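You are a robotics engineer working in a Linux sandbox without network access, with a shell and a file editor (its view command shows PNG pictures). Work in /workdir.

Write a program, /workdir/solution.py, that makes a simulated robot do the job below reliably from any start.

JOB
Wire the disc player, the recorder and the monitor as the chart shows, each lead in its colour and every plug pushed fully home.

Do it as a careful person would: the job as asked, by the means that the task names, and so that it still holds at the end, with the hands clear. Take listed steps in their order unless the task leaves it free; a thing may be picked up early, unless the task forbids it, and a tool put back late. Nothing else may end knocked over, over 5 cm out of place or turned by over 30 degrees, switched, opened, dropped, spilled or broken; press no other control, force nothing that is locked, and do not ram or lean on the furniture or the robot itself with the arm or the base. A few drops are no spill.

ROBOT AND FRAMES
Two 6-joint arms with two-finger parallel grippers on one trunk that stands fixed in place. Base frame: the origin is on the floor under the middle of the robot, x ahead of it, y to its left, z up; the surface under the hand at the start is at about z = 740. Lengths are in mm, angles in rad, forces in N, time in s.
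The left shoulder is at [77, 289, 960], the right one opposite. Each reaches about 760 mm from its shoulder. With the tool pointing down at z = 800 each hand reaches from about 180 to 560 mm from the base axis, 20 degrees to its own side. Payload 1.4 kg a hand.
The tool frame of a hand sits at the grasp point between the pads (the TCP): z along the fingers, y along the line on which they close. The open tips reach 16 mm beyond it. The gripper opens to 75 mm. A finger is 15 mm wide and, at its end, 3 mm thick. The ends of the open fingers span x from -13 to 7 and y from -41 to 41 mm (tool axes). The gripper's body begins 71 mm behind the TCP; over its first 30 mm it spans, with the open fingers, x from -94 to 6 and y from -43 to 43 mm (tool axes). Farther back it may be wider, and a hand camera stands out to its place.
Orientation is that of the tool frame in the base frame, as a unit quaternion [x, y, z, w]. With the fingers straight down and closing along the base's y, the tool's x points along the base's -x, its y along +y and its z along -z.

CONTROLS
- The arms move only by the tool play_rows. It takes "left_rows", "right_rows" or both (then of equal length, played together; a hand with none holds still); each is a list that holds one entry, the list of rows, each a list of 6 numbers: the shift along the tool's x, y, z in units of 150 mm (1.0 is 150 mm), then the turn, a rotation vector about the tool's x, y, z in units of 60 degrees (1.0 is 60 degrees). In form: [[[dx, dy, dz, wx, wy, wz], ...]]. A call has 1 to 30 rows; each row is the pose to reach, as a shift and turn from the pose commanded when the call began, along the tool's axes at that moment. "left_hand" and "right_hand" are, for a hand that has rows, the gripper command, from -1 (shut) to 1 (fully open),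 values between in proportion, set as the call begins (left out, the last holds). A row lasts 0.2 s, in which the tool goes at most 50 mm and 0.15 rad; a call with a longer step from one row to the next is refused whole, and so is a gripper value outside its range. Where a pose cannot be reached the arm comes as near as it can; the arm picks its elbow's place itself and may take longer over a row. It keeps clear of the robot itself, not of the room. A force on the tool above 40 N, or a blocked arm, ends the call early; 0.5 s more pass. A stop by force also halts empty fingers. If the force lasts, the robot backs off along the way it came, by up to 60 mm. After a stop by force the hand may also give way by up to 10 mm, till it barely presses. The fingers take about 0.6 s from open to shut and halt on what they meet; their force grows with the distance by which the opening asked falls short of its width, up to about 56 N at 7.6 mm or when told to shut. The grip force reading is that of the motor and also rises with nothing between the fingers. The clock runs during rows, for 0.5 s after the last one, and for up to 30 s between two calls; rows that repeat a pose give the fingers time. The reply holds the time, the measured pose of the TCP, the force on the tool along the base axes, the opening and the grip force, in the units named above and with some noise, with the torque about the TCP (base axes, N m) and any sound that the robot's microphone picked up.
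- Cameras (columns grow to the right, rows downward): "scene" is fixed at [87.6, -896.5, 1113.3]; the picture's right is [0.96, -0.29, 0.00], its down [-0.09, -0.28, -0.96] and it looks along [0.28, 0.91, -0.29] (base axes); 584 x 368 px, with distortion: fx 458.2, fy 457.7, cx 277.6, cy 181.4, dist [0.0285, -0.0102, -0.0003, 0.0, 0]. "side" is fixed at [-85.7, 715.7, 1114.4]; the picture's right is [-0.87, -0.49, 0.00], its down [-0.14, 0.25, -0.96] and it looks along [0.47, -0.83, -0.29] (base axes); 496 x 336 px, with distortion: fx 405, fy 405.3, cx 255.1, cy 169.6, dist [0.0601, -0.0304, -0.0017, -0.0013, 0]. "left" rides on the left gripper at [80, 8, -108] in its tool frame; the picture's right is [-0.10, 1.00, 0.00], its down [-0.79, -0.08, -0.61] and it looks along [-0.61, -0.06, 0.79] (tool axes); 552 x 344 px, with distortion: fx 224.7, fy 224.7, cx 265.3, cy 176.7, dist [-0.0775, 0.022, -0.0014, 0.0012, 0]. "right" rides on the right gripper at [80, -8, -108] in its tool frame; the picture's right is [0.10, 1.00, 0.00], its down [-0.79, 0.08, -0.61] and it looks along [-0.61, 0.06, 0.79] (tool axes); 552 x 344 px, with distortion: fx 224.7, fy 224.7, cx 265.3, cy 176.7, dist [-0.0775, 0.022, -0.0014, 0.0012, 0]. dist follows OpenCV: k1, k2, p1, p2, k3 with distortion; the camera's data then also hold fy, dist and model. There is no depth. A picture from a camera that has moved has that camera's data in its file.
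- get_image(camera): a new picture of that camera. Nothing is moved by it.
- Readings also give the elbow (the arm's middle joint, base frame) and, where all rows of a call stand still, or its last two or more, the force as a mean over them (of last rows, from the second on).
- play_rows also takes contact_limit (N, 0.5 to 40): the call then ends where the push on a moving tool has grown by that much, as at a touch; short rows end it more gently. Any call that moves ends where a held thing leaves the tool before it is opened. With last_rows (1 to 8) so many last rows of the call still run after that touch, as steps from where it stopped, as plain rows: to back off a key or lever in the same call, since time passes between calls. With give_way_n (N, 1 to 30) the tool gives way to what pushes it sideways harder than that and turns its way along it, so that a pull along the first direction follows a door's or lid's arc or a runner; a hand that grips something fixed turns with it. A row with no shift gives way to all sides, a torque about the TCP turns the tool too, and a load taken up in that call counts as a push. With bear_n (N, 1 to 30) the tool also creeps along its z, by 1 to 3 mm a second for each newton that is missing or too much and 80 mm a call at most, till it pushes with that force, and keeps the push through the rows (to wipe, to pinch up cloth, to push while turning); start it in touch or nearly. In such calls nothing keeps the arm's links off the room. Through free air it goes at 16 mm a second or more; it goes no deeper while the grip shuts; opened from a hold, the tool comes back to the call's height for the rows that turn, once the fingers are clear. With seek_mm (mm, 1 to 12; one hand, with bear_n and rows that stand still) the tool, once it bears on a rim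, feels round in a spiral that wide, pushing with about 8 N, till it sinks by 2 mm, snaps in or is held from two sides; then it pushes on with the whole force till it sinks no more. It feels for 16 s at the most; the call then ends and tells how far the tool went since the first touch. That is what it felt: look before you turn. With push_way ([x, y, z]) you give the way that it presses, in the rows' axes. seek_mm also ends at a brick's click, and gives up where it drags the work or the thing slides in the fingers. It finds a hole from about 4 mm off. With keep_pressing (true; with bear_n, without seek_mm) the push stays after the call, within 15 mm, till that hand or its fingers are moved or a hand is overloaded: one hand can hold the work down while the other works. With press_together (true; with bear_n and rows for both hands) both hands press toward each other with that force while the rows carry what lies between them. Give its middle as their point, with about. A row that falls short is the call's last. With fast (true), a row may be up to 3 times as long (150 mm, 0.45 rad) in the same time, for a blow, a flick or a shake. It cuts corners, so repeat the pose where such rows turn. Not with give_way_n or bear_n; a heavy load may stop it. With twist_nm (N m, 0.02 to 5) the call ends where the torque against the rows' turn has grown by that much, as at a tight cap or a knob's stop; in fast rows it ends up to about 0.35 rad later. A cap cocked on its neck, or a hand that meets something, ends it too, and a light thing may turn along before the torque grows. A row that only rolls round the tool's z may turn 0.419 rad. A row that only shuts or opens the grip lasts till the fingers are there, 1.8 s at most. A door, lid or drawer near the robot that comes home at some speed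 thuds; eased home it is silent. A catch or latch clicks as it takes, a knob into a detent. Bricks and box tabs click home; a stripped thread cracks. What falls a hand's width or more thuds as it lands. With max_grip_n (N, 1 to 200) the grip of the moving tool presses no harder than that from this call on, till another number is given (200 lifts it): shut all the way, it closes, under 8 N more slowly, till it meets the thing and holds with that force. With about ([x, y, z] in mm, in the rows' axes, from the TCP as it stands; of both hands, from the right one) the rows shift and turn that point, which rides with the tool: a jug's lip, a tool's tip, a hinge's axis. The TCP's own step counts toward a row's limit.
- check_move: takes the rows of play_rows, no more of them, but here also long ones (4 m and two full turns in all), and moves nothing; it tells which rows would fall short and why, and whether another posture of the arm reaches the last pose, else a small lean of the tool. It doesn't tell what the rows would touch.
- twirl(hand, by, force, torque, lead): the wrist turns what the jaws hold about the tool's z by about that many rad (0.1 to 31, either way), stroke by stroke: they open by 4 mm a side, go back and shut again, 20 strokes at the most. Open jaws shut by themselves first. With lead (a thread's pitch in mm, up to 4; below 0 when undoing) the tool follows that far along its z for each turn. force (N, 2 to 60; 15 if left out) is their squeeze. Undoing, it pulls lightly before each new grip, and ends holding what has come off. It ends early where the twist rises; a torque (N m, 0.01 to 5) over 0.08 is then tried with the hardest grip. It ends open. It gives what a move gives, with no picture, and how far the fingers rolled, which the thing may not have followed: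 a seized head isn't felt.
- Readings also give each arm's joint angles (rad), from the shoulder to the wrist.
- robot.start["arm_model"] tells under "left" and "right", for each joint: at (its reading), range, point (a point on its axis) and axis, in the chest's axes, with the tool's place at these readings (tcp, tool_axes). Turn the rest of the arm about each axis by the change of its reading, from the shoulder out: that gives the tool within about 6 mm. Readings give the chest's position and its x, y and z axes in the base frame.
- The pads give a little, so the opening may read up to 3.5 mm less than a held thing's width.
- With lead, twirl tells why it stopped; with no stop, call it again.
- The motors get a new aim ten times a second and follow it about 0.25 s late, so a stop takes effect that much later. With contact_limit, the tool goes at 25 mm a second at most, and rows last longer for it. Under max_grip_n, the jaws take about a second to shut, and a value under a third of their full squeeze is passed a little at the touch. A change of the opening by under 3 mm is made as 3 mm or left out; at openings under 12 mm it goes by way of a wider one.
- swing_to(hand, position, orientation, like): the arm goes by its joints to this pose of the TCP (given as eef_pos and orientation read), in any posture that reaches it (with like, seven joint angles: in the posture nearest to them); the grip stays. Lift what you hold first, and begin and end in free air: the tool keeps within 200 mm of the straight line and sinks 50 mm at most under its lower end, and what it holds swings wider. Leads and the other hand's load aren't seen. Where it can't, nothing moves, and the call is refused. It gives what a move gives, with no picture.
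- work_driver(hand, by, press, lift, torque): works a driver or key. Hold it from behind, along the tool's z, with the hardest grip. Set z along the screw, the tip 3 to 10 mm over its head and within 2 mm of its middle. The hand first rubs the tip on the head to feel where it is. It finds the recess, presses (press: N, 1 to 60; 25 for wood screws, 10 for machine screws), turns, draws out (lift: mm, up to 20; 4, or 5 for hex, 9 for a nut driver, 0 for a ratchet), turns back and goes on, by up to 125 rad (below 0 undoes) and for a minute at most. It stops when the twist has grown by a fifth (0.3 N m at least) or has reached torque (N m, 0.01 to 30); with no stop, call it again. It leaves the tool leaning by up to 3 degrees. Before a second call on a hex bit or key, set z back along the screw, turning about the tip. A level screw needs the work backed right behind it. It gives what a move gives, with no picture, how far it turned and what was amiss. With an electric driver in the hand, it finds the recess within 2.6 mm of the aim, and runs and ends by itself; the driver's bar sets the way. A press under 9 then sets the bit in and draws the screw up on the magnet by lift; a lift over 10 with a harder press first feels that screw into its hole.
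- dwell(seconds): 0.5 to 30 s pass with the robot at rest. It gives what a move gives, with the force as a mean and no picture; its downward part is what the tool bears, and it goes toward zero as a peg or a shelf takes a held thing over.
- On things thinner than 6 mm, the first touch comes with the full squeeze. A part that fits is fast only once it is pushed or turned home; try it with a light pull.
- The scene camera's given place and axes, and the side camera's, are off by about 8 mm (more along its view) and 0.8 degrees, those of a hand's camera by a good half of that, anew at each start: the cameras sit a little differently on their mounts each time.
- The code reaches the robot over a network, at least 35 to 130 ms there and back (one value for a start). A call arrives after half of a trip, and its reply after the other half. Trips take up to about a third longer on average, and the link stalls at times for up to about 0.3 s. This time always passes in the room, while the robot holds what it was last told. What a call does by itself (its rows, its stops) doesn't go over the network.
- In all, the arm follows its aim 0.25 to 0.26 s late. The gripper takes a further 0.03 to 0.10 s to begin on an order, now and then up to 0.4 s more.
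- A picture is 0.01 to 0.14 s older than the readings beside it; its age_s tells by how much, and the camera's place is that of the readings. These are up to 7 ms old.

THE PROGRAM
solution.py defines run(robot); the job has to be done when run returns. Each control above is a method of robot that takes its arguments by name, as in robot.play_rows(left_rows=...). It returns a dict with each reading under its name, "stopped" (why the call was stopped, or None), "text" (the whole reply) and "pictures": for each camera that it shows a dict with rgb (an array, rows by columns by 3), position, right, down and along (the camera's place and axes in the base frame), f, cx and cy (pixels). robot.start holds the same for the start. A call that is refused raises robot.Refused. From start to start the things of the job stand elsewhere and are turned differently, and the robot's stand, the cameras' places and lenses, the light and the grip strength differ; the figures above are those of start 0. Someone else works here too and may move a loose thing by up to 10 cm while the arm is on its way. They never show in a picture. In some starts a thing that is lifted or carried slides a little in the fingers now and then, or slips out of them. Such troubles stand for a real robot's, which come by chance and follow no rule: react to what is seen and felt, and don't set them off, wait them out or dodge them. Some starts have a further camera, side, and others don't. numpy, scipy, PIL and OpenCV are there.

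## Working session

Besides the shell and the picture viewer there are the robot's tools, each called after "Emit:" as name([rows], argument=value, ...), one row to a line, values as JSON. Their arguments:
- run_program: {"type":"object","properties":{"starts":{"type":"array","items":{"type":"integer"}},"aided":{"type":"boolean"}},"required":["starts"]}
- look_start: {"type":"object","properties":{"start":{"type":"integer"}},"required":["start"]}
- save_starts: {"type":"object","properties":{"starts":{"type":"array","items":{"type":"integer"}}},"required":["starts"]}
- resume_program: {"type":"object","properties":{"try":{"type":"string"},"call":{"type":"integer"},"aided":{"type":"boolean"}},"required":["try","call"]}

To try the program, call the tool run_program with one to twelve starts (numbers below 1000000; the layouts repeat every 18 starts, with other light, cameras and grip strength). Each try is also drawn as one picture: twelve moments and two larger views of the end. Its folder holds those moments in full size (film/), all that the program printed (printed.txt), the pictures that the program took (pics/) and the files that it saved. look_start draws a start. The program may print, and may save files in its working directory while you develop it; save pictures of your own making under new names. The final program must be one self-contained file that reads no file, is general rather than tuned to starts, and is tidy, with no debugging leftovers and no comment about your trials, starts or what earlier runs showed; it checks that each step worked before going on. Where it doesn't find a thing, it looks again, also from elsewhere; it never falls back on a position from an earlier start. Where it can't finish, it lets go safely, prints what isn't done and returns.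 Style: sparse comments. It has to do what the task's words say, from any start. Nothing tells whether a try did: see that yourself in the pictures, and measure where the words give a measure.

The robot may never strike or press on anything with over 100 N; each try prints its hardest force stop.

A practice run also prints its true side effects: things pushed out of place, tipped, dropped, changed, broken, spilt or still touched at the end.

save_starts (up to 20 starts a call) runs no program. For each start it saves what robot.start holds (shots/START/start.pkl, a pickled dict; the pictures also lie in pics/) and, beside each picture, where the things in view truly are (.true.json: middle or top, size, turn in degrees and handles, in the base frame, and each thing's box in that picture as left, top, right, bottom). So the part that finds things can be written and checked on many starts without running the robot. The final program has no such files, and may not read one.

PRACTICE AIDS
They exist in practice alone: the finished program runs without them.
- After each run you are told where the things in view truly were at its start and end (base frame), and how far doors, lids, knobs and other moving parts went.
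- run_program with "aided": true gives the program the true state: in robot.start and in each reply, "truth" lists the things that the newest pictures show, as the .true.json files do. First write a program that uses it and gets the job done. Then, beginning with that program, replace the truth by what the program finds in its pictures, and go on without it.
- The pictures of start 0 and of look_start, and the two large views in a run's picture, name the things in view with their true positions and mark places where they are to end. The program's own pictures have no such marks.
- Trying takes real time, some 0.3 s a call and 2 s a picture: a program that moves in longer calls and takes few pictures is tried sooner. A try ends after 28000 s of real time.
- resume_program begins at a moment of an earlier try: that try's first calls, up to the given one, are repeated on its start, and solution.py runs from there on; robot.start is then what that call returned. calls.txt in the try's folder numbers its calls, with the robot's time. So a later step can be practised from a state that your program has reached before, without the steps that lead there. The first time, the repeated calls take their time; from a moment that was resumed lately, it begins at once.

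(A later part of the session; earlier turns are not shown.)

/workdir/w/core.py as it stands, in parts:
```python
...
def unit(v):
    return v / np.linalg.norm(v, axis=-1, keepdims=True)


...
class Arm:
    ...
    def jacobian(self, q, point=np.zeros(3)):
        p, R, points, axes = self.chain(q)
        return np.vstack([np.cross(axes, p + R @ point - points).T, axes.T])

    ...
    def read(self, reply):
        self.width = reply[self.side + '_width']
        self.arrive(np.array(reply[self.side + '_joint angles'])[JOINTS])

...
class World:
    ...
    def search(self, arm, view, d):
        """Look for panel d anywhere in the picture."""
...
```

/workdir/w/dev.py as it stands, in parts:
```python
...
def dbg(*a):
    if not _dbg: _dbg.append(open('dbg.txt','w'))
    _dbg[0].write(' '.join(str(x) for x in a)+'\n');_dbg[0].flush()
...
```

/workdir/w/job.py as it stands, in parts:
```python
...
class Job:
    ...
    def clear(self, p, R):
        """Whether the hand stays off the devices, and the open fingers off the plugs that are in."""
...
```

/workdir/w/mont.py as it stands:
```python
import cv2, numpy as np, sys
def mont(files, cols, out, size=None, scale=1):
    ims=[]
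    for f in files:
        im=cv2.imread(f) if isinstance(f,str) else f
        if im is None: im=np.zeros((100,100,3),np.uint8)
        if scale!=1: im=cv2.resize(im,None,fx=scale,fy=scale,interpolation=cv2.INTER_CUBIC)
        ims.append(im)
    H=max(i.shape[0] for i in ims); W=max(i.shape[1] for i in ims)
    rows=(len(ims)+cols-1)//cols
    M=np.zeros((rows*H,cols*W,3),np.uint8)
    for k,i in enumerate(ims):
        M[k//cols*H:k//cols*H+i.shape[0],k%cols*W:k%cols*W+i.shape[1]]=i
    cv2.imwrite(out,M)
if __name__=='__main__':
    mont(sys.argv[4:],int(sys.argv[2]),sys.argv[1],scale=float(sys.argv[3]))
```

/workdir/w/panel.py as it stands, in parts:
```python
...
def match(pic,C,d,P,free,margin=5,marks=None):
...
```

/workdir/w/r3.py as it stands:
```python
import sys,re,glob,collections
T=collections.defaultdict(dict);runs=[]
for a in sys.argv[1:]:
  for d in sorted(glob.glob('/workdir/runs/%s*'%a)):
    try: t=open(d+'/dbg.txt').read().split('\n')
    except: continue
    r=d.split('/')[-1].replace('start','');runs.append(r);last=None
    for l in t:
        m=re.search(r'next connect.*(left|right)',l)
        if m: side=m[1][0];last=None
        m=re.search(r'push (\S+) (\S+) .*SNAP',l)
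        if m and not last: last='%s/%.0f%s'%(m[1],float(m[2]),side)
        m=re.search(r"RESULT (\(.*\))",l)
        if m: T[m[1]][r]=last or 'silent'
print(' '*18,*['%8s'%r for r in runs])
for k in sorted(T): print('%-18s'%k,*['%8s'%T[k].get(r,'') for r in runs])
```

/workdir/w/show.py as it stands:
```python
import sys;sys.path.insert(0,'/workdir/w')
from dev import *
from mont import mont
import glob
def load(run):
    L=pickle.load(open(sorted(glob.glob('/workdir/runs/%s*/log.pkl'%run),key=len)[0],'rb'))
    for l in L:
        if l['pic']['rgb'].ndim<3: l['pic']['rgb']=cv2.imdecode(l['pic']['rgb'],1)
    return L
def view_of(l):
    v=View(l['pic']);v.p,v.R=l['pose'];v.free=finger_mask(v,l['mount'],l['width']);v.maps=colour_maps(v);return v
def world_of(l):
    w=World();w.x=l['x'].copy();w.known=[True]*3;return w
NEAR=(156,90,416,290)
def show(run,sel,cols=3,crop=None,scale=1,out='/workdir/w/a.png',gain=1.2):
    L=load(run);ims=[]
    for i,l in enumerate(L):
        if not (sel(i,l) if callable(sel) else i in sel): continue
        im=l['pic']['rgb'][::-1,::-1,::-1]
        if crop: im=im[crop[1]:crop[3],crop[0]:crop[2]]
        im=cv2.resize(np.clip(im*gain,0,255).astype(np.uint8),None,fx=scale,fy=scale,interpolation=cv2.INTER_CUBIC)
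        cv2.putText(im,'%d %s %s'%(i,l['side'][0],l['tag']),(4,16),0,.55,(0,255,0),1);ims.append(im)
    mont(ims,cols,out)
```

```bash
cd /workdir && python3 w/r3.py 028_start2 031_start2 030 023 022 021 028_start4 031_start4 020 028_start6 031_start6 028_start0 025_start0 026 027; for r in 039_start3 039_start16; do grep -A12 "ENTER.*True" runs/$r/dbg.txt | grep -E "ENTER|push" | sed -E 's/^\[[0-9]+ #[0-9]+\] //; s/push ([0-9.]+) [0-9.]+ [-0-9.]+ \[ *([-0-9.]+) +([-0-9.]+) +([-0-9.]+) *\]/\1:\2,\3,\4/' | tr '\n' ' ' | sed 's/ENTER/\n/g'; done
```

```text
                      028_2    031_2    030_2    023_2    022_2    021_2    028_4    031_4    028_6    031_6    028_0    025_0    026_0    027_0
(0, 'LEFT OUT')       14/4l    18/9l    12/2l                                                 14/4l    12/2l    12/2l    12/2r                  
(0, 'RIGHT OUT')      16/6l                                                 16/6l    16/6l   silent             12/2l    12/2r                  
(0, 'VIDEO OUT')      12/2l                                                 14/4l             18/9l    18/9l    12/2l    12/2r                  
(1, 'ANT OUT')       28/19r                                                 18/7r             18/7r             16/5r    12/2r                  
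(1, 'AUDIO OUT')     20/10r    16/5r                                        14/3r    12/4r    18/7r             18/7r    12/2r                  
(1, 'LEFT IN')        18/7l    18/7l    18/7l                                                24/14l    16/5l     9/0l                           
(1, 'RIGHT IN')       12/1l                                                 12/1l    12/1l    12/1l    12/1l    12/1l    12/2r                  
(1, 'VIDEO IN')       12/1l                                                 12/1l            24/14l   22/12l    18/7l    12/2r                  
(1, 'VIDEO OUT')      14/3r    14/3r                                        16/5r    16/5r    14/3r            silent                           
(2, 'ANT IN')         18/5r                                                 22/9r             16/2r             18/5r                           
(2, 'AUDIO IN')       12/0r    16/2r                                        12/0r    14/0r    18/5r    20/7r    16/2r    12/2r                  
(2, 'VIDEO IN')      silent    18/5r                                        14/0r    18/5r    14/0r             14/0r                           

 red (1, 'RIGHT IN') (0, 0) 7.5 True 11:7.5,-2.2,0.2  13:11.8,-2.1,1.3 SNAP 
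 red (0, 'RIGHT OUT') (0, 0) 9.1 True 11:10.,-0.8,1.  13:13.3,-2.1,1.2 SNAP 
 white (1, 'AUDIO OUT') (0, 0) 7.2 True 11:8.4,-2.4,2.5  13:8.5,-3.2,2.2  15:8.3,-3.2,2.5  17:8.5,-4.2,2.8  19:8.3,-4.,3.6  21:12.5,-4.4,4.6 SNAP 
 white (2, 'AUDIO IN') (0, 0) 7.0 True 11:8.6,-0.,2.9  13:8.5,-0.2,3.1  15:9.1,-0.4,4.  17:9.5,-0.5,4.7  19:9.,-0.6,4.2  21:12.1,-0.2,5.6 SNAP 
 yellow (1, 'VIDEO IN') (0, 0) 8.5 True 11:9.6,-1.1,0.5  13:10.6,-0.7,0.6  15:11.9,-1.6,1.2  17:13.1,-1.4,1.1 SNAP 
 yellow (0, 'VIDEO OUT') (0, 0) 8.1 True 11:8.5,0.5,1.2  13:8.3,0.4,0.8  15:8.8,0.1,1.6  17:8.4,0.1,1.7  19:9.1,0.1,2.4  21:12.,0.,2.9 SNAP 
 white (0, 'LEFT OUT') (0, 2.2) 7.9 True 11:9.9,-1.1,-0.6  13:9.7,-1.2,-1.6  15:13.4,-0.6,-0.8 SNAP 
 white (1, 'LEFT IN') (0, 0) 7.1 True 11:11.9,-1.9,2.5 SNAP 
 black (2, 'ANT IN') (0, 0) 2.9 True 11:3.9,-1.6,1.  13:4.1,-1.9,2.  15:4.8,-1.8,2.9  17:8.3,-2.4,3. SNAP 
 black (1, 'ANT OUT') (0, 0) -2.0 True 11:-1.4,-2.1,1.4  13:-1.6,-2.,1.6  15:2.1,-3.2,3.2  17:5.9,-2.6,4.2 SNAP 
 yellow (1, 'VIDEO OUT') (0, 0) 9.8 True 11:12.9,-2.,2. SNAP 
 yellow (2, 'VIDEO IN') (0, 0) 8.4 True 11:9.8,-0.6,2.3  13:10.1,-0.9,2.6  15:10.7,-0.9,3.5  17:12.3,-1.4,3.9  19:14.,-1.5,4.7 SNAP 
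 white (1, 'AUDIO OUT') (0, 0) 6.6 True 11:7.4,-2.6,3.1  13:7.9,-3.3,3.1  15:7.7,-3.1,3.3  17:8.1,-4.1,4.4  19:7.8,-4.5,4.3  21:11.5,-5.1,4.5 SNAP 
 white (2, 'AUDIO IN') (0, 0) 7.8 True 11:12.1,0.3,3.3 SNAP 
 white (0, 'LEFT OUT') (0, 0) 6.0 True 10.5:7.4,-0.2,1.5  11:8.2,-0.6,1.7  13:8.2,-0.8,1.9  15:9.1,-0.9,2.4  17:13.,-1.3,3. SNAP 
 white (1, 'LEFT IN') (0, 0) 6.9 True 11:11.2,-1.,1. SNAP 
 red (0, 'RIGHT OUT') (0, 0) 6.4 True 10.5:8.7,-0.7,1.6  11:9.6,-0.8,2.  13:11.3,-1.,2.5  15:16.9,-4.5,2.5 SNAP 
 red (1, 'RIGHT IN') (0, 2.2) 8.3 True 11:14.1,0.2,-0.9 SNAP 
 yellow (1, 'VIDEO IN') (0, 0) 8.7 True 11:12.5,-0.1,1.8 SNAP 
 yellow (0, 'VIDEO OUT') (0, 0) 6.6 True 11:8.3,-0.2,1.4  13:8.8,-0.2,2.3  15:8.6,-0.2,1.8  17:9.,-1.,2.2  19:9.1,-1.2,3.5  21:12.2,-0.8,3.3 SNAP 
 black (1, 'ANT OUT') (0, 0) 2.4 True 11:2.5,-1.6,1.4  13:2.9,-2.2,1.8  15:3.1,-3.2,2.  17:3.4,-2.8,2.4  19:2.9,-3.4,2.4  21:3.1,-3.,3.5  23:6.2,-3.5,3.9 SNAP 
 black (2, 'ANT IN') (0, 0) 3.2 True 11:2.9,-0.9,1.9  13:2.6,-1.8,2.7  15:3.8,-1.6,3.8  17:3.4,-1.5,3.9  19:2.9,-1.5,4.  21:6.5,-1.7,5.5 SNAP 
 yellow (1, 'VIDEO OUT') (0, 0) 10.3 True 3:2.1,0.2,1.7  
 yellow (2, 'VIDEO IN') (0, 0) 7.0 True 11:7.,0.2,3.5  13:7.1,0.2,3.9  15:7.3,-0.3,4.5  17:7.2,-0.3,4.8  19:6.6,-0.3,5.5  21:6.6,-0.2,5.8  23:5.9,-0.2,6.4  25:4.9,-0.3,6.2  11:7.8,0.1,2.2  13:7.8,0.2,2.6  
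```

```bash
cd /workdir && cat > w/sg.py <<'E'
import sys,re,glob
d=sorted(glob.glob('/workdir/runs/%s*'%sys.argv[1]),key=len)[0]
for a,b in zip(map(int,sys.argv[2::2]),map(int,sys.argv[3::2])):
  n=0;out=[]
  for l in open(d+'/dbg.txt').read().split('\n'):
    m=re.match(r'\[(\d+) ',l) or re.match(r' *TEXT (\d+)',l)
    if m: n=int(m[1])
    if a<=n<=b and not l.startswith('SNAP') and 'heard: snap' not in l:
        l=re.sub(r' +',' ',l).replace('[ ','[').replace(' ]',']').replace('np.float64','')
        if 'TEXT' in l: l=l[:80]
        m=re.search(r'push (\S+) (\S+) (\S+) \[(.*)\] ?(SNAP)?',l)
        if m:
            w='%s%s%s:%s%s'%(m[1],'/%.0f'%float(m[2]) if float(m[2]) else '',' n%s'%m[3] if float(m[3]) else '',m[4].replace(' ',','),' SNAP' if m[5] else '')
            if out and ' push ' in out[-1]: out[-1]+=' | '+w
            else: out.append('[%d] push '%n+w)
        else: out.append(re.sub(r'(\d\.\d\d)\d+',r'\1',l)[:220])
  print('\n'.join(out));print()
E
python3 w/sg.py 039_start13 168 275 470 495; python3 w/sg.py 039_start15 205 462;  python3 w/sg.py 039_start12 415 440 530 570
```

```text
[171 #33] tip -2.0
[177 #35] aim [-7.1 -1.3 0.] [-5.4 0.3 -0.3]
[179] push 3:7.2,0.4,1.4 | 6:12.2,0.2,2.2 | 9:12.8,0.4,2.
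[181 #35] ENTER white (1, 'LEFT IN') (0, 0) 12.8 True
[182] push 11:13.2,0.2,1.8 | 13:13.3,0.,2.4 | 15:12.9,-0.,2.2 | 17:13.,0.1,2.8 | 19/2:12.6,0.,3.6 | 21/4:12.3,-0.1,3.9 | 23/6:12.1,-0.2,4.8
 TEXT 189 stopped in row 2 (left hand): the arm was blocked; the commanded pose 
[189] push 25/8:15.,0.3,1.7
[191 #36] slid 0.3 [12.4 -0.1 0.6]
[192] push 11 n-0.08:14.6,0.3,1.8 | 13 n-0.08:14.7,0.5,2.2 | 15 n-0.08:15.,0.3,2.7 | 17 n-0.08:14.8,0.5,2.9 | 19/2 n-0.08:22.,3.4,5.
[198 #37] slid 9.9 [16.7 0.1 2.6]
[199] push 11 n0.07:12.2,-0.1,1.6 | 13 n0.07:11.5,-0.1,1.6 | 15/1 n0.07:13.8,0.8,1.4 | 17/3 n0.07:13.8,1.2,2.4 | 19/5 n0.07:13.1,1.2,3.1 | 21/7 n0.07:13.,1.1,3.9
 TEXT 205 stopped in row 2 (left hand): the arm was blocked (hand on something o
[205] push 23/9 n0.07:14.,1.3,0.5
[207 #38] slid 2.8 [10.2 -0.2 0.2]
[208] push 11 n-0.15:10.,1.,4.7 | 13 n-0.15:10.4,0.8,5.4 | 15/1 n-0.15:9.8,0.8,5.6 | 17/3 n-0.15:9.6,0.7,6.6 | 19/5 n-0.15:8.4,1.2,6.7 | 21/7 n-0.15:8.8,1.,8.2 | 23/9 n-0.15:8.,1.,8.3
 TEXT 215 stopped in row 2 (left hand): the arm was blocked; the commanded pose 
[215] push 25/11 n-0.15:11.6,0.7,4.5
[217 #39] slid 0.1 [10.8 -0.1 3.8]
[218] push -2:11.,-2.3,3.9 | -4:9.9,-2.,3.2 | -6 n-0.06:9.5,-2.6,2.3 | -7 n0.06:6.9,-2.2,0.9 | -8:-38.4,5.4,-18.4
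[224 #39] FAILED a white plug would not go in
[230 #40] refind [<white 376 203 -91° w0.82>, <white 405 -104 -4° w0.16>, <white 397 -182 -8° w0.15>, <white 477 241 -52° w0.13>, <white 398 297 75° w0.11>]
[230 #40] next connect <white 376 203 -91° w1.39> False left [0. 28.] ((1, 'LEFT IN'),)
[232 #41] seen [<white 376 196 -79° w0.43>]
[232 #41] shift [6.3 -0.9 0.]
[236 #42] seen [<white 375 211 -85° w0.14>]
[236 #42] fouling 0
[238 #42] held [0.6 -1.7 11.1] 11.7
[242 #43] tip -5.25
[250 #45] aim [-4.8 0.7 0.5] [-4.8 -0.9 1.3] [-6.1 0.6 -1.7] [-2. -1.1 1.1]
[252 #45] aim [-4.9 -0.6 0.8] [-5.9 0.6 0.2]
[254] push 3:3.8,0.2,1.6 | 6:5.1,0.9,2.2 | 9:5.,0.7,2.5
[257 #45] move left [514.7 169. 793.7] err [-6.1 1.8 7.2]
[257 #45] drag [5.5 1.1 0.9]
[257 #45] ENTER white (1, 'LEFT IN') (0, 0) 5.0 True
[258] push 10.5:4.5,0.3,2.2 | 10.5 n-0.06:4.6,0.6,2.4 | 10.5 n-0.12:4.8,0.9,1.9 | 10.5 n-0.18:6.1,0.8,2. | 11 n-0.18:6.4,1.1,2.3 | 13 n-0.18:6.,1.2,2.5 | 15/1 n-0.18:6.2,1.,3.4 | 17/3 n-0.18:6.,1.3,4.3 | 19/5 n-0.18:5.3,1.4,4.7 | 21/7 n-0.18:4.6,1.4,5.4 | 23/9 n-0.18:4.2,1.3,5.8 | 25/11 n-0.18:3.9,1.2,6.5
[271 #46] slid 0.4 [7.4 -0. 1.3]
[272] push 11 n-0.26:13.,0.4,3.2 SNAP
[273 #46] RESULT (1, 'LEFT IN') heard

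[471 #89] aim [-6.4 0.8 1.] [-5.9 -0.5 -0.7] [-4.3 0.2 0.7] [-4.9 0.1 -0.9]
[473] push 3:-1.,-0.2,1.1 | 6:-0.9,-0.2,1.8 | 9:4.9,-0.3,3.1
[475 #89] ENTER yellow (2, 'VIDEO IN') (0, 0) 4.9 True
[476] push 10.5:6.9,-0.1,3. | 11:7.5,0.,3.1 | 13:6.9,-0.8,3.2 | 15:6.9,-0.6,3.9 | 17:7.1,-0.6,4.5 | 19/2:6.9,-1.4,4.8 | 21/4:6.2,-1.4,5.5 | 23/6:6.2,-1.2,6.3 | 25/8:5.7,-1.2,7.1
[486 #90] slid 0.1 [9.4 -0. 1.]
[487] push 11 n-0.08:11.,-1.,2.3 SNAP
[488 #90] RESULT (2, 'VIDEO IN') heard
[491 #91] order [('white', 1), ('black', 1)] 0.0
[491 #91] ==== lead white ((1, 'AUDIO OUT'), (2, 'AUDIO IN')) t 1173
[493 #92] refind [<white 404 -101 -7° w0.67>, <white 403 -182 -7° w0.31>, <white 508 177 -1° w0.19>, <white 558 222 -7° w0.19>, <white 470 273 18° w0.14>, <white 525 -461 165° w0.08>, <white 505 298 30° w0.08>]
[493 #92] next connect <white 404 -101 -7° w1.32> False right [0. 28.] ((1, 'AUDIO OUT'),)
[495 #93] seen [<white 404 -102 -5° w0.72>]
[495 #93] shift [0. 0. 0.]

[205 #52] tip None
[207 #53] tip None
[215 #55] aim [-7.2 0.7 -1.2] [-4.9 -0.6 1.4] [-5.5 -0.3 -1.7] [-5.9 0.1 -2.2]
[216 #55] aim [-6.9 0.1 -0.]
[218] push 3:1.3,-1.,0. | 6:1.,-0.,0.4 | 9:0.4,-0.2,0.6
 TEXT 221 stopped in row 5 (left hand): the held thing left the tool; the comman
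[221 #55] drag [9. -3.3 -4.]
[222 #55] true [540.0, 311.0, 785.0] tilt 0 yaw 1.0
[222 #55] ENTER red (1, 'RIGHT IN') (0, 0) 0.4 True
[223] push 10.5:13.,-4.3,-0.4 | 11:12.4,-3.5,-0.1 | 13:12.3,-3.8,-0. | 15:12.3,-2.7,0.1 | 17:11.9,-2.8,0.4 | 19/2:11.7,-3.,1.3 | 21/4:10.8,-2.7,1. | 23/6:15.2,-0.8,4.8 | 25/8:19.8,1.,7.9
[233 #56] slid 12.6 [15.8 -3.6 5.2]
[234] push 11 n-0.08:15.6,-2.6,5.7 | 13 n-0.08:15.2,-2.7,6.4 | 15 n-0.08:15.7,-3.1,7.3 | 17/2 n-0.08:14.8,-3.,7.5 | 19/4 n-0.08:14.2,-2.8,8.2 | 21/6 n-0.08:14.,-1.8,9. | 23/8 n-0.08:12.9,-1.6,8.3 | 25/10 n-0.08:12.6,-1.8,9.2
[243 #57] slid 0.7 [16.4 -4.1 5.3]
[244] push 11 n0.07:11.3,-4.3,4.7 | 13 n0.07:10.9,-4.1,5.3 | 15 n0.07:10.7,-4.,5.5 | 17/2 n0.07:10.1,-4.,6.1 | 19/4 n0.07:9.6,-4.1,5.9 | 21/6 n0.07:9.2,-3.1,6.6 | 23/8 n0.07:8.7,-3.1,6.4
 TEXT 251 stopped in row 2 (left hand): the arm was blocked (hand on something o
[251] push 25/10 n0.07:12.4,-3.8,3.7
[253 #58] slid 0.1 [11.2 -4.1 3.5]
[254] push 11 n-0.15:18.1,-3.7,7.8 | 13 n-0.15:18.2,-3.1,8.5 | 15 n-0.15:18.,-3.2,9.4
[258 #59] slid 0.4 [19.3 -4.5 7.]
[259] push -2:10.8,-1.6,10.4 | -4:-4.4,1.7,-0.8 | -6 n-0.06:-19.4,6.5,-18.6
[266 #60] tip None
[268 #61] tip None
[273 #63] aim [-4.8 0.2 0.3]
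[275] push 3:17.,1.2,11.6 | 6:16.5,2.2,11.1 | 9:16.3,3.,10.8
[278 #63] move left [544.4 142.6 791.2] err [-6.2 2.5 15.6]
[278 #63] drag [16.9 2.3 9.2]
[279 #63] true [540.0, 311.0, 785.0] tilt 0 yaw 1.0
[279 #63] ENTER red (1, 'RIGHT IN') (0, 0) 16.3 False
[280 #63] FAILED a red plug would not go in
[284 #64] refind [<red 500 147 14° w0.67>]
[284 #64] next connect <red 500 147 14° w1.58> False left [0. 28.] ((1, 'RIGHT IN'),)
[286 #65] seen [<red 499 148 13° w0.70>]
[286 #65] shift [0. 0. 0.]
[289 #66] seen [<red 505 148 10° w0.52>]
[289 #66] fouling 0
[291 #66] held [3.4 1.3 9.6] 11.2
[295 #67] tip -4.25
[301 #69] aim [-6.5 2.4 0.3] [-4.8 0. 0.1]
[303] push 3:4.6,0.7,0.3 | 6:5.9,1.1,1.3 | 9:5.2,1.1,1.7
[306 #69] move left [538.7 142.7 793.8] err [-5.3 0.5 6.4]
[306 #69] drag [6.8 0.4 0.]
[306 #69] ENTER red (1, 'RIGHT IN') (0, 0) 5.2 True
[307] push 10.5:5.5,0.6,2.2 | 10.5 n-0.06:9.1,1.1,0.3 | 11 n-0.06:8.9,1.1,0.3 | 13 n-0.06:8.7,1.,0.6 | 15 n-0.06:9.,1.2,1.8 | 17/2 n-0.06:8.6,1.5,1.8 | 19/4 n-0.06:8.2,1.5,2.6 | 21/6 n-0.06:8.,1.3,3.5 | 23/8 n-0.06:7.1,1.4,3.7 | 25/10 n-0.06:6.7,1.5,3.7
[318 #70] slid 1.0 [9.4 0. -1.2]
[319] push 11 n-0.14:11.5,1.3,0.7 | 13 n-0.14:11.2,1.2,0.8 | 15 n-0.14:11.6,1.4,1.6 | 17/2 n-0.14:10.4,1.6,1.8 | 19/4 n-0.14:9.8,1.6,2.4 | 21/6 n-0.14:10.,1.8,3.2 | 23/8 n-0.14:8.6,2.,3.2 | 25/10 n-0.14:8.5,2.2,4.1
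[328 #71] slid 0.5 [12.7 0.1 -0.9]
[329] push 11 n0.01:9.5,1.1,0.2 | 13 n0.01:11.,2.5,0.3 | 15 n0.01:10.6,2.5,0.4 | 17/2 n0.01:10.4,2.4,1.3 | 19/4 n0.01:10.4,3.3,2.2 | 21/6 n0.01:9.4,3.4,1.9 | 23/8 n0.01:9.2,3.3,2.7 | 25/10 n0.01:8.8,3.8,2.5
[338 #72] slid 5.7 [7.4 0.3 -1.5]
[339] push 11 n-0.21:9.,1.3,2.1 | 13 n-0.21:8.5,1.7,2.4 | 15/2 n-0.21:8.3,1.6,3. | 17/4 n-0.21:7.9,1.7,3.9 | 19/6 n-0.21:7.2,1.7,4.5 | 21/8 n-0.21:6.3,1.8,4.8 | 23/10 n-0.21:5.8,1.9,4.8 | 25/12 n-0.21:5.2,1.9,5.5
[348 #73] slid 0.5 [10. 0.1 0.4]
[349] push -2:9.,-3.1,0.4 | -4:7.7,-3.1,-0.9 | -6 n-0.06:-21.,4.,-15.1
[356 #74] tip -3.5
[361 #76] aim [-8. 0.6 -0.3]
[363] push 3:4.1,0.6,-0.3 | 6:6.4,0.9,1.6 | 9:7.2,0.9,0.9
[365 #76] ENTER red (1, 'RIGHT IN') (0, 0) 7.2 True
[366] push 11:7.9,1.8,2.2 | 13:7.4,1.8,1.9 | 15/2:6.9,1.7,2.4 | 17/4:6.3,1.7,3. | 19/6:6.2,2.1,3.2 | 21/8:5.5,2.1,3.8 | 23/10:6.3,1.7,3.3 | 25/12:5.8,2.8,3.5
[375 #77] slid 1.0 [8.7 0.2 -1.]
[376] push 11 n-0.08:9.,0.3,0.7 | 13 n-0.08:9.,0.3,1.2 | 15/2 n-0.08:8.9,1.1,1.9 | 17/4 n-0.08:8.4,1.,2.1 | 19/6 n-0.08:7.9,1.3,2.7 | 21/8 n-0.08:7.6,1.3,3.1 | 23/10 n-0.08:6.4,1.4,3.2 | 25/12 n-0.08:6.3,1.7,4.1
[385 #78] slid 0.2 [10.6 0.2 -0.7]
[386] push 11 n0.07:9.9,2.2,0.4 | 13 n0.07:9.9,3.1,0.6 | 15/2 n0.07:9.3,3.2,1.3 | 17/4 n0.07:9.6,3.5,1.7 | 19/6 n0.07:10.1,3.2,2.7 | 21/8 n0.07:9.9,4.2,3.4 | 23/10 n0.07:8.9,4.3,3. | 25/12 n0.07:9.9,5.,3.8
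[395 #79] slid 8.0 [6. 0.2 -1.3]
[396] push 11 n-0.15:6.2,0.7,1.5 | 13/2 n-0.15:6.1,1.1,2.4 | 15/4 n-0.15:5.,1.2,2.5 | 17/6 n-0.15:4.2,1.3,2.7 | 19/8 n-0.15:3.8,1.6,3.2 | 21/10 n-0.15:3.1,1.6,3.9 | 23/12 n-0.15:2.9,1.5,4.8 | 25/14 n-0.15:2.4,1.4,5.6
[405 #80] slid 0.3 [7.6 0.1 0.3]
[406] push -2:0.7,-1.8,0.5 | -4:-21.4,2.9,-8.1
[409 #80] FAILED a red plug would not go in
[415 #81] refind [<red 506 148 7° w0.52>, <red 550 330 -179° w0.26>]
[415 #81] next connect <red 506 148 7° w1.58> False left [0. 28.] ((1, 'RIGHT IN'),)
[417 #82] seen [<red 503 148 9° w0.71>]
[417 #82] shift [0. 0. 0.]
[420 #83] seen [<red 502 148 6° w0.48>]
[420 #83] fouling 9
[422 #83] held [3.6 1.5 10.5] 11.5
[426 #84] tip -1.25
[433 #86] aim [-7.6 -1.7 -0.2] [-3.1 -1. 1.4] [-4.1 -0.5 -0.2]
[435] push 3:-3.8,2.5,-1.8 | 6:-4.3,2.6,-1.6 | 9:-3.6,3.5,-0.6
[438 #86] move left [538.8 151.6 791.8] err [-6.1 1.7 -3.1]
[438 #86] drag [-3. 1.3 -9.8]
[439 #86] true [546.0, 156.0, 777.0] tilt -10 yaw -7.0
[439 #86] ENTER red (1, 'RIGHT IN') (0, 0) -3.6 False
[445 #88] aim [-7.7 -0.1 0.7]
[447] push 3:3.8,0.6,-0.8 | 6:3.9,0.4,-0.2 | 9:4.4,1.4,1.
[450 #88] move left [543.2 151.5 795.6] err [-6. 1.1 4.9]
[450 #88] drag [5.1 0.6 -1.8]
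[450 #88] ENTER red (1, 'RIGHT IN') (0, 2.2) 4.4 True
[451] push 10.5:4.7,0.9,1.3 | 10.5 n-0.06:5.1,1.1,0.1 | 10.5 n-0.12:13.5,0.3,-0.4 SNAP
[454 #88] RESULT (1, 'RIGHT IN') heard
[457 #89] order [('black', 1), ('white', 0), ('yellow', 1)] 0.4
[457 #89] ==== lead black ((1, 'ANT OUT'), (2, 'ANT IN')) t 941
[460 #90] refind [<black 447 14 -4° w0.52>, <black 453 94 -5° w0.48>]
[460 #90] next connect <black 447 14 -4° w2.26> False right [0. 28.] ((2, 'ANT IN'),)

[416 #90] aim [-7.3 -0.4 -0.3]
[418] push 3:3.6,-1.2,-0. | 6:6.2,-0.5,0.8 | 9:7.9,0.5,1.3
[420 #90] ENTER white (1, 'LEFT IN') (0, 0) 7.9 True
[421] push 11:9.4,0.5,1.9 | 13:9.1,0.4,2. | 15:9.7,0.8,2.8 | 17:9.5,0.5,2.3 | 19/2:9.7,1.4,2.5 | 21/4:10.7,1.2,4.2 | 23/6:13.1,2.9,4.9 | 25/8:17.5,5.1,5.2
[430 #91] slid 12.1 [12.9 0.2 0.4]
[431] push 11 n-0.08:12.5,1.4,2. | 13 n-0.08:12.3,1.5,2.2 | 15 n-0.08:12.5,2.4,2.5 SNAP
[434 #91] RESULT (1, 'LEFT IN') heard
[437 #92] order [('yellow', 1)] 0
[437 #92] ==== lead yellow ((1, 'VIDEO OUT'), (2, 'VIDEO IN')) t 982
[439 #93] refind [<yellow 346 -175 -52° w0.84>, <yellow 455 -99 -35° w0.56>]
[439 #93] next connect <yellow 346 -175 -52° w2.54> False right [0. 28.] ((2, 'VIDEO IN'),)

[531 #112] aim [-6. -0. 0.4]
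[533] push 3:-1.5,0.7,0.1 | 6:-1.9,0.7,0.8 | 9:-1.8,1.6,1.1
[536 #112] move left [526.6 56.1 790.9] err [-5.3 1.1 6.9]
[536 #112] drag [-0.3 0.7 0.3]
[537 #112] true [528.0, 66.0, 785.0] tilt -3 yaw -2.0
[537 #112] ENTER yellow (1, 'VIDEO OUT') (0, 0) -1.8 True
[538] push 10.5:-2.1,1.1,1.2 | 10.5 n-0.06:5.6,0.9,2.7 | 10.5 n-0.12:7.,2.4,3.1 | 11 n-0.12:7.2,2.6,3.5 | 13 n-0.12:6.7,2.6,3.4 | 15 n-0.12:7.1,2.8,3.9 | 17/2 n-0.12:6.7,2.7,4.7 | 19/4 n-0.12:6.2,2.7,5.2 | 21/6 n-0.12:5.8,3.4,5. | 23/8 n-0.12:5.1,3.4,5.7 | 25/10 n-0.12:4.3,3.5,5.9
[550 #113] slid 1.0 [7.8 -0.1 1.8]
[551] push 11 n-0.20:6.4,0.4,4.7 | 13 n-0.20:6.2,0.9,5.6 | 15 n-0.20:6.,0.9,5.9 | 17/2 n-0.20:5.8,0.7,6.8 | 19/4 n-0.20:4.8,0.8,6.5 | 21/6 n-0.20:4.2,0.8,7.2 | 23/8 n-0.20:3.9,1.3,8. | 25/10 n-0.20:3.1,1.8,7.7
[560 #114] slid 0.3 [7.6 -0. 3.9]
[561] push 11 n-0.05:7.4,-0.7,5.3 | 13 n-0.05:8.,0.1,5.4 | 15 n-0.05:7.5,0.1,5.5 | 17/2 n-0.05:7.2,-0.1,5.7 | 19/4 n-0.05:6.9,0.9,6.4 | 21/6 n-0.05:9.7,1.8,6.1 SNAP
[567 #114] RESULT (1, 'VIDEO OUT') heard
```

```bash
cd /workdir && python3 - <<'E'
import sys;sys.path.insert(0,'w')
from show import *
def T(run,idx,name):
    L=load(run)
    for i in idx:
        l=L[i];w=world_of(l)
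        print(run,i,l['tag'],[(t['centre'],t['yaw']+90,t['tilt']-90) for t in l['truth'] if t['name']==name and t['centre'][2]>765],np.round(l['x'][3:6]*[1,1,57.3],1), 'tool',np.degrees(np.arcsin((l['tool'][1]@AXIS)[2])).round(1),np.degrees(np.arctan2(*(l['tool'][1]@AXIS)[1::-1])).round(1))
T('039_start13',range(33,48),'white plug')
T('039_start15',list(range(52,57))+list(range(67,81))+[86,87,88,89],'red plug')
T('039_start12',range(110,116),'yellow plug')
E
```

```text
039_start13 33 check_grip [([540.0, 336.0, 785.0], 10.0, 0), ([393.0, 181.0, 821.0], -24.0, -27)] [508.2 194.6  -2.8] tool -22.5 -2.8
039_start13 34 sight_panel [([540.0, 336.0, 785.0], 10.0, 0), ([442.0, 179.0, 784.0], -5.0, -5)] [508.1 194.8  -2.8] tool -0.1 -2.9
039_start13 35 approach [([540.0, 336.0, 785.0], 10.0, 0), ([472.0, 190.0, 786.0], -7.0, -4)] [525.8 202.4  -5.6] tool 0.4 -5.5
039_start13 36 sight_panel [([540.0, 336.0, 785.0], 10.0, 0), ([495.0, 189.0, 787.0], -7.0, -4)] [526.  202.3  -5.5] tool -0.9 -6.0
039_start13 37 sight_panel [([540.0, 336.0, 785.0], 10.0, 0), ([509.0, 193.0, 785.0], -4.0, -1)] [536.2 205.6  -6.9] tool 4.7 -6.0
039_start13 38 sight_panel [([540.0, 336.0, 785.0], 9.0, 0), ([510.0, 194.0, 786.0], -7.0, -2)] [539.3 205.7  -7.3] tool -5.5 -7.6
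039_start13 39 sight_panel [([540.0, 336.0, 785.0], 9.0, 0), ([511.0, 194.0, 784.0], -2.0, 2)] [539.3 205.7  -7.3] tool 5.6 -7.7
039_start13 40 scan [([540.0, 337.0, 785.0], 9.0, 0)] [538.9 206.1  -7.4] tool -27.3 -0.0
039_start13 41 locate [([540.0, 337.0, 785.0], 9.0, 0)] [539.2 206.   -7.5] tool -0.5 -90.2
039_start13 42 locate [([540.0, 337.0, 785.0], 9.0, 0)] [539.  205.6  -7.5] tool 0.2 -79.2
039_start13 43 check_grip [([540.0, 337.0, 785.0], 9.0, 0), ([423.0, 200.0, 826.0], -38.0, -35)] [539.2 206.2  -7.4] tool -22.0 -7.9
039_start13 44 sight_panel [([540.0, 337.0, 785.0], 9.0, 0), ([475.0, 199.0, 790.0], -19.0, -14)] [539.1 206.2  -7.4] tool -0.1 -7.0
039_start13 45 approach [([540.0, 337.0, 785.0], 9.0, 0), ([493.0, 195.0, 791.0], -18.0, -13)] [539.1 206.2  -7.4] tool 0.9 -7.4
039_start13 46 sight_panel [([540.0, 337.0, 785.0], 9.0, 0), ([507.0, 195.0, 787.0], -10.0, -5)] [539.4 206.2  -7.3] tool 8.2 -8.0
039_start13 47 let_go [([540.0, 337.0, 785.0], 9.0, 0), ([513.0, 194.0, 785.0], -4.0, 1)] [538.5 205.8  -7.6] tool 13.2 -7.3
039_start15 52 check_grip [([540.0, 311.0, 785.0], 1.0, 0), ([446.0, 140.0, 813.0], 0.0, -24)] [543.7 218.3  -0.1] tool -22.0 0.0
039_start15 53 check_grip [([540.0, 311.0, 785.0], 1.0, 0), ([411.0, 139.0, 828.0], 0.0, -24)] [543.8 218.3  -0.1] tool -22.5 -0.3
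039_start15 54 sight_panel [([540.0, 311.0, 785.0], 1.0, 0), ([494.0, 133.0, 777.0], 1.0, -2)] [543.9 218.2  -0.1] tool -0.2 -0.5
039_start15 55 approach [([540.0, 311.0, 785.0], 1.0, 0), ([510.0, 141.0, 777.0], 1.0, -2)] [543.9 218.2  -0.1] tool 0.1 -0.0
039_start15 56 sight_panel [([540.0, 311.0, 785.0], 1.0, 0)] [557.8 222.3  -1.4] tool 2.1 -0.3
039_start15 67 check_grip [([540.0, 311.0, 785.0], 1.0, 0), ([458.0, 146.0, 824.0], -14.0, -29)] [557.9 221.7  -1.8] tool -22.0 -1.8
039_start15 68 sight_panel [([540.0, 311.0, 785.0], 1.0, 0), ([509.0, 146.0, 788.0], -5.0, -7)] [558.1 222.2  -1.8] tool 0.1 -2.2
039_start15 69 approach [([540.0, 311.0, 785.0], 1.0, 0), ([522.0, 148.0, 788.0], -5.0, -7)] [558.  222.1  -1.8] tool 0.3 -1.7
039_start15 70 sight_panel [([540.0, 311.0, 785.0], 1.0, 0), ([542.0, 145.0, 786.0], -3.0, -3)] [558.5 222.5  -1.5] tool 1.3 -1.7
039_start15 71 sight_panel [([540.0, 311.0, 785.0], 1.0, 0), ([545.0, 145.0, 784.0], -1.0, 2)] [558.7 222.9  -1.4] tool 6.0 -1.5
039_start15 72 sight_panel [([540.0, 311.0, 785.0], 1.0, 0), ([546.0, 149.0, 787.0], -5.0, -5)] [564.6 225.9  -2.3] tool -1.5 -2.7
039_start15 73 sight_panel [([540.0, 311.0, 785.0], 1.0, 0), ([548.0, 148.0, 784.0], -2.0, 3)] [565.  226.3  -2.4] tool 9.5 -2.8
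039_start15 74 check_grip [([540.0, 311.0, 785.0], 1.0, 0), ([464.0, 154.0, 823.0], -10.0, -27)] [564.4 225.8  -2.7] tool -22.1 -2.3
039_start15 75 sight_panel [([540.0, 311.0, 785.0], 1.0, 0), ([516.0, 149.0, 786.0], -5.0, -5)] [564.6 226.1  -2.7] tool 0.2 -3.0
039_start15 76 approach [([540.0, 311.0, 785.0], 1.0, 0), ([526.0, 149.0, 788.0], -4.0, -5)] [564.5 226.   -2.7] tool 0.0 -2.6
039_start15 77 sight_panel [([540.0, 311.0, 785.0], 1.0, 0), ([546.0, 149.0, 787.0], -4.0, -4)] [564.9 226.4  -2.4] tool -0.5 -2.6
039_start15 78 sight_panel [([540.0, 311.0, 785.0], 1.0, 0), ([548.0, 148.0, 786.0], -3.0, -1)] [564.7 226.3  -2.4] tool 2.2 -2.6
039_start15 79 sight_panel [([540.0, 311.0, 785.0], 1.0, 0), ([554.0, 153.0, 787.0], -5.0, -4)] [573.2 230.2  -3.4] tool -4.4 -3.7
039_start15 80 sight_panel [([540.0, 311.0, 785.0], 1.0, 0), ([555.0, 153.0, 784.0], -3.0, 3)] [573.3 230.4  -3.6] tool 5.9 -4.0
039_start15 86 approach [([540.0, 311.0, 785.0], 1.0, 0), ([538.0, 153.0, 786.0], -7.0, -8)] [572.9 229.4  -3.9] tool 0.2 -4.2
039_start15 87 sight_panel [([540.0, 311.0, 785.0], 1.0, 0), ([524.0, 155.0, 790.0], -6.0, -8)] [572.9 229.3  -3.9] tool 0.3 -3.8
039_start15 88 approach [([540.0, 311.0, 785.0], 1.0, 0), ([534.0, 155.0, 790.0], -7.0, -8)] [572.9 229.3  -3.9] tool 0.0 -3.9
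039_start15 89 let_go [([540.0, 311.0, 785.0], 1.0, 0), ([559.0, 153.0, 785.0], -4.0, 0)] [572.7 228.5  -4. ] tool 7.0 -3.8
039_start12 110 check_grip [([549.0, 440.0, 785.0], 4.0, 0), ([548.0, 276.0, 785.0], -2.0, 1), ([457.0, 66.0, 824.0], 4.0, -23), ([526.0, -173.0, 785.0], -1.0, 0)] [568.7 264.   -2.8] tool -21.5 -3.1
039_start12 111 sight_panel [([549.0, 440.0, 785.0], 4.0, 0), ([548.0, 276.0, 785.0], -2.0, 1), ([505.0, 64.0, 786.0], -2.0, -2), ([526.0, -173.0, 785.0], -2.0, 0)] [568.8 264.3  -2.8] tool -0.2 -3.2
039_start12 112 approach [([549.0, 440.0, 785.0], 4.0, 0), ([548.0, 276.0, 785.0], -2.0, 1), ([517.0, 64.0, 784.0], -2.0, -1), ([526.0, -173.0, 785.0], -2.0, 0)] [568.9 264.3  -2.9] tool 0.1 -2.9
039_start12 113 sight_panel [([549.0, 440.0, 785.0], 4.0, 0), ([548.0, 276.0, 785.0], -2.0, 1), ([537.0, 66.0, 784.0], -4.0, 3), ([526.0, -173.0, 785.0], -2.0, 0)] [569.2 265.2  -3. ] tool 4.7 -3.7
039_start12 114 sight_panel [([549.0, 440.0, 785.0], 4.0, 0), ([548.0, 276.0, 785.0], -2.0, 1), ([538.0, 66.0, 784.0], -4.0, 3), ([526.0, -173.0, 785.0], -2.0, 0)] [569.3 264.9  -3. ] tool 8.7 -3.6
039_start12 115 let_go [([549.0, 440.0, 785.0], 4.0, 0), ([548.0, 276.0, 785.0], -2.0, 1), ([541.0, 66.0, 785.0], -2.0, -1), ([526.0, -173.0, 785.0], -2.0, 0)] [568.5 264.   -2.8] tool 2.2 -3.5
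```

```bash
cd /workdir && cat > w/t40.py <<'E'
from show import *
import re
class R0:
    def __init__(s,st): s.start=st
rows=[];
for st in (3,12,13,15,16):
    run='039_start%d'%st;L=load(run);S=pickle.load(open('/workdir/shots/%d/start.pkl'%st,'rb'))
    arms={k:Arm(R0(S),k) for k in('left','right')}
    cur=[]
    def flush():
        if len(cur)>=4:
            i=cur[0][0];l=L[i];a=arms[l['side']];w=world_of(l)
            J=a.jacobian(l['q'],GRIP+AXIS*26)[:3]/1000;way=l['tool'][1]@AXIS;way[2]=0;way=unit(way);B=np.array([way,np.cross(UP,way),UP])
            F=np.array([[c[1],0,-c[2]] for c in cur]);y=np.array([c[3] for c in cur])+GIVE*F
            if np.abs(np.diff(y[:,0])).max()<2: rows.append((st,l['side'],B@J,F-F.mean(0),y-y.mean(0)))
        cur.clear()
    for line in open('/workdir/runs/%s/dbg.txt'%run):
        m=re.match(r'\[\d+ #(\d+)\] push (\S+) (\S+) (\S+) \[(.*)\] ?(SNAP)?',line)
        if m and float(m[2])>=11 and not m[6]:
            if cur and float(m[2])<=cur[-1][1]: flush()
            cur.append((int(m[1]),float(m[2]),float(m[3]),np.array(m[5].split(),float)))
        else: flush()
print(len(rows))
def fit(rows):
    A=np.vstack([np.stack([np.outer(F@J[:,j],J[:,j]).ravel()*1000 for j in range(6)],1) for _,_,J,F,y in rows]);b=np.concatenate([r[4].ravel() for r in rows])
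    from scipy.optimize import nnls
    c=nnls(A,b)[0];return c,np.std(b),np.std(b-A@c)
np.set_printoptions(precision=4)
print(fit(rows))
for st in (3,12,13,15,16):
    for side in('left','right'):
        r=[x for x in rows if x[0]==st and x[1]==side]
        if r: print(st,side,len(r),fit(r))
np.set_printoptions(precision=2)
c=fit(rows)[0]
for st,side,J,F,y in rows: print(st,side,'slope',np.linalg.lstsq(F[:,:1],y,rcond=None)[0][0],'model',np.linalg.lstsq(F[:,:1],F@J@np.diag(c)@J.T*1000,rcond=None)[0][0],'D',np.ptp(F[:,2]))
E
cd w && python3 t40.py
```

```text
35
(array([0.0008, 0.0009, 0.0004, 0.0041, 0.0115, 0.6094]), np.float64(0.6243565730650722), np.float64(0.32817763685244167))
3 left 1 (array([0.    , 0.    , 0.    , 0.0063, 0.    , 2.026 ]), np.float64(0.6974850058125505), np.float64(0.21445263366112946))
3 right 2 (array([0.0029, 0.0007, 0.    , 0.006 , 0.    , 2.9787]), np.float64(0.7363187715475772), np.float64(0.26432568539735884))
12 left 4 (array([0.0022, 0.0007, 0.0015, 0.0009, 0.    , 5.0932]), np.float64(0.5324180062069026), np.float64(0.24380558836744964))
12 right 2 (array([0.0026, 0.0002, 0.    , 0.0068, 0.    , 0.    ]), np.float64(0.7500859210043133), np.float64(0.29578976637916715))
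13 left 7 (array([0.0008, 0.0004, 0.0001, 0.0035, 0.    , 0.    ]), np.float64(0.45745881938003063), np.float64(0.23575546840083017))
13 right 1 (array([0.    , 0.0005, 0.    , 0.0052, 0.0177, 0.    ]), np.float64(0.7163914200118998), np.float64(0.21722260657377035))
15 left 10 (array([0.0021, 0.0008, 0.0008, 0.0034, 0.    , 7.2642]), np.float64(0.6018925925632047), np.float64(0.3683943915323045))
15 right 3 (array([0.0023, 0.0006, 0.    , 0.0071, 0.    , 1.2924]), np.float64(0.7551111765090548), np.float64(0.3202474052570753))
16 left 1 (array([0.    , 0.    , 0.    , 0.007 , 0.    , 4.8417]), np.float64(0.7879627740784035), np.float64(0.22470900280372214))
16 right 4 (array([0.0031, 0.0016, 0.    , 0.0058, 0.    , 0.    ]), np.float64(0.7638543830590477), np.float64(0.2718550416832113))
3 right slope [ 0.32 -0.21  0.07] model [ 0.31 -0.1   0.16] D 2.0
3 right slope [ 0.42 -0.08  0.14] model [ 0.3  -0.    0.18] D 2.0
3 left slope [ 0.4  -0.06  0.1 ] model [ 0.33 -0.02  0.16] D 2.0
12 left slope [0.44 0.1  0.18] model [0.38 0.12 0.22] D 0.0
12 right slope [ 0.55 -0.22  0.22] model [ 0.39 -0.14  0.21] D 0.0
12 right slope [0.35 0.05 0.13] model [ 0.31 -0.08  0.17] D 2.0
12 left slope [ 0.14  0.07 -0.06] model [ 0.19  0.1  -0.03] D 10.0
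12 left slope [ 0.09  0.07 -0.04] model [ 0.15  0.09 -0.04] D 10.0
12 left slope [ 0.24  0.15 -0.04] model [0.19 0.09 0.06] D 4.0
13 left slope [ 0.2   0.05 -0.08] model [ 0.08 -0.03 -0.06] D 6.0
13 left slope [ 0.23 -0.03  0.07] model [ 0.25 -0.01  0.09] D 6.0
13 left slope [0.14 0.01 0.05] model [ 0.21 -0.03 -0.01] D 9.0
13 left slope [0.14 0.01 0.03] model [ 0.16 -0.03 -0.  ] D 11.0
13 left slope [ 0.17 -0.05  0.04] model [ 0.21 -0.01  0.04] D 5.0
13 right slope [ 0.22 -0.08  0.09] model [ 0.21 -0.09  0.08] D 8.0
13 left slope [ 0.17 -0.02  0.02] model [ 0.2  -0.02  0.02] D 11.0
13 left slope [ 0.15  0.   -0.02] model [ 0.19 -0.01  0.02] D 9.0
15 left slope [0.39 0.08 0.14] model [0.29 0.03 0.17] D 2.0
15 left slope [ 0.1   0.09 -0.02] model [ 0.14  0.09 -0.03] D 10.0
15 left slope [ 0.11  0.1  -0.09] model [ 0.15  0.08 -0.01] D 8.0
15 left slope [0.17 0.03 0.01] model [ 0.16  0.08 -0.01] D 10.0
15 left slope [ 0.1   0.07 -0.01] model [ 0.14  0.09 -0.03] D 10.0
15 left slope [ 0.05  0.03 -0.05] model [ 0.13  0.07 -0.08] D 12.0
15 left slope [ 0.18  0.05 -0.18] model [ 0.12  0.08 -0.06] D 12.0
15 left slope [ 0.11  0.1  -0.08] model [ 0.12  0.08 -0.08] D 12.0
15 left slope [ 0.31  0.17 -0.05] model [ 0.1   0.08 -0.08] D 12.0
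15 left slope [ 0.04  0.05 -0.06] model [ 0.12  0.07 -0.11] D 14.0
15 right slope [ 0.44 -0.07  0.09] model [ 0.3  -0.08  0.17] D 2.0
15 right slope [ 0.5  -0.17 -0.04] model [ 0.16 -0.2  -0.12] D 6.0
15 right slope [0.3  0.03 0.12] model [ 0.25 -0.06  0.12] D 4.0
16 right slope [ 0.38 -0.23  0.12] model [ 0.33 -0.13  0.16] D 2.0
16 left slope [ 0.42 -0.14  0.14] model [ 0.31 -0.05  0.16] D 2.0
16 right slope [ 0.38 -0.15  0.06] model [ 0.27 -0.13  0.11] D 4.0
16 right slope [ 0.37 -0.04  0.2 ] model [ 0.28 -0.07  0.18] D 2.0
16 right slope [ 0.19 -0.03  0.02] model [ 0.18 -0.06  0.06] D 8.0
```

```bash
cd /workdir && for d in runs/031_start*; do echo $d; grep -E "^SNAP s|HOLE|push.*SNAP|JAM" $d/dbg.txt | sed -E 's/ +/ /g' | cut -c1-70 | awk '/HOLE/{printf "\n  %s %s%s%s %s", $4,$5,$6,$7,$8} /^SNAP/{printf " %s",$2} /push/{printf " F %s/%.0f",$4,$5} /JAM/{printf " JAM"}' | head -8; echo; done
```

```text
runs/031_start11

  white (1,'AUDIOOUT') right s58 F 14/3
  white (2,'AUDIOIN') right s100 F 12/0
  yellow (0,'VIDEOOUT') left s136 F 18/9
  yellow (1,'VIDEOIN') left s176 F 16/5
  white (0,'LEFTOUT') left s230 F 12/2
  white (1,'LEFTIN') left s279 F 18/7
runs/031_start2

  white (0,'LEFTOUT') left s63 F 18/9
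  white (1,'LEFTIN') left s103 F 18/7
  yellow (2,'VIDEOIN') right s190 F 18/5
  yellow (1,'VIDEOOUT') right s228 F 14/3
  white (1,'AUDIOOUT') right s263 F 16/5
  white (2,'AUDIOIN') right s305 F 16/2
runs/031_start4

  yellow (1,'VIDEOOUT') right s64 F 16/5
  yellow (2,'VIDEOIN') right s139 F 18/5
  white (1,'AUDIOOUT') right s205 F 12/4
  white (2,'AUDIOIN') right s263 F 14/0
  red (0,'RIGHTOUT') left s554 F 16/6
  red (1,'RIGHTIN') left s596 F 12/1
runs/031_start6

  white (1,'AUDIOOUT') right s71 JAM
  yellow (0,'VIDEOOUT') left s298 F 18/9
  white (0,'LEFTOUT') left s669 F 12/2
  red (1,'RIGHTIN') left s1120 JAM
  red (0,'RIGHTOUT') left s1190 JAM
  red (1,'RIGHTIN') left s1263 JAM
  red (0,'RIGHTOUT') left s1335 JAM

runs/031_start8

  white (1,'AUDIOOUT') right s61 F 18/7
  white (2,'AUDIOIN') right s118 F 18/5
  white (0,'LEFTOUT') left s160 F 18/9
  white (1,'LEFTIN') left s210 F 12/1
  red (0,'RIGHTOUT') left s249 F 12/2
  red (1,'RIGHTIN') left s293 F 12/1
runs/031_start9

  white (1,'AUDIOOUT') right F 9/0 s55
  white (2,'AUDIOIN') right s167 F 16/2
  yellow (0,'VIDEOOUT') left s208 F 12/2
  yellow (1,'VIDEOIN') left s241 F 16/5
  white (0,'LEFTOUT') left s278 F 14/4
  white (1,'LEFTIN') left s333 F 12/1
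```

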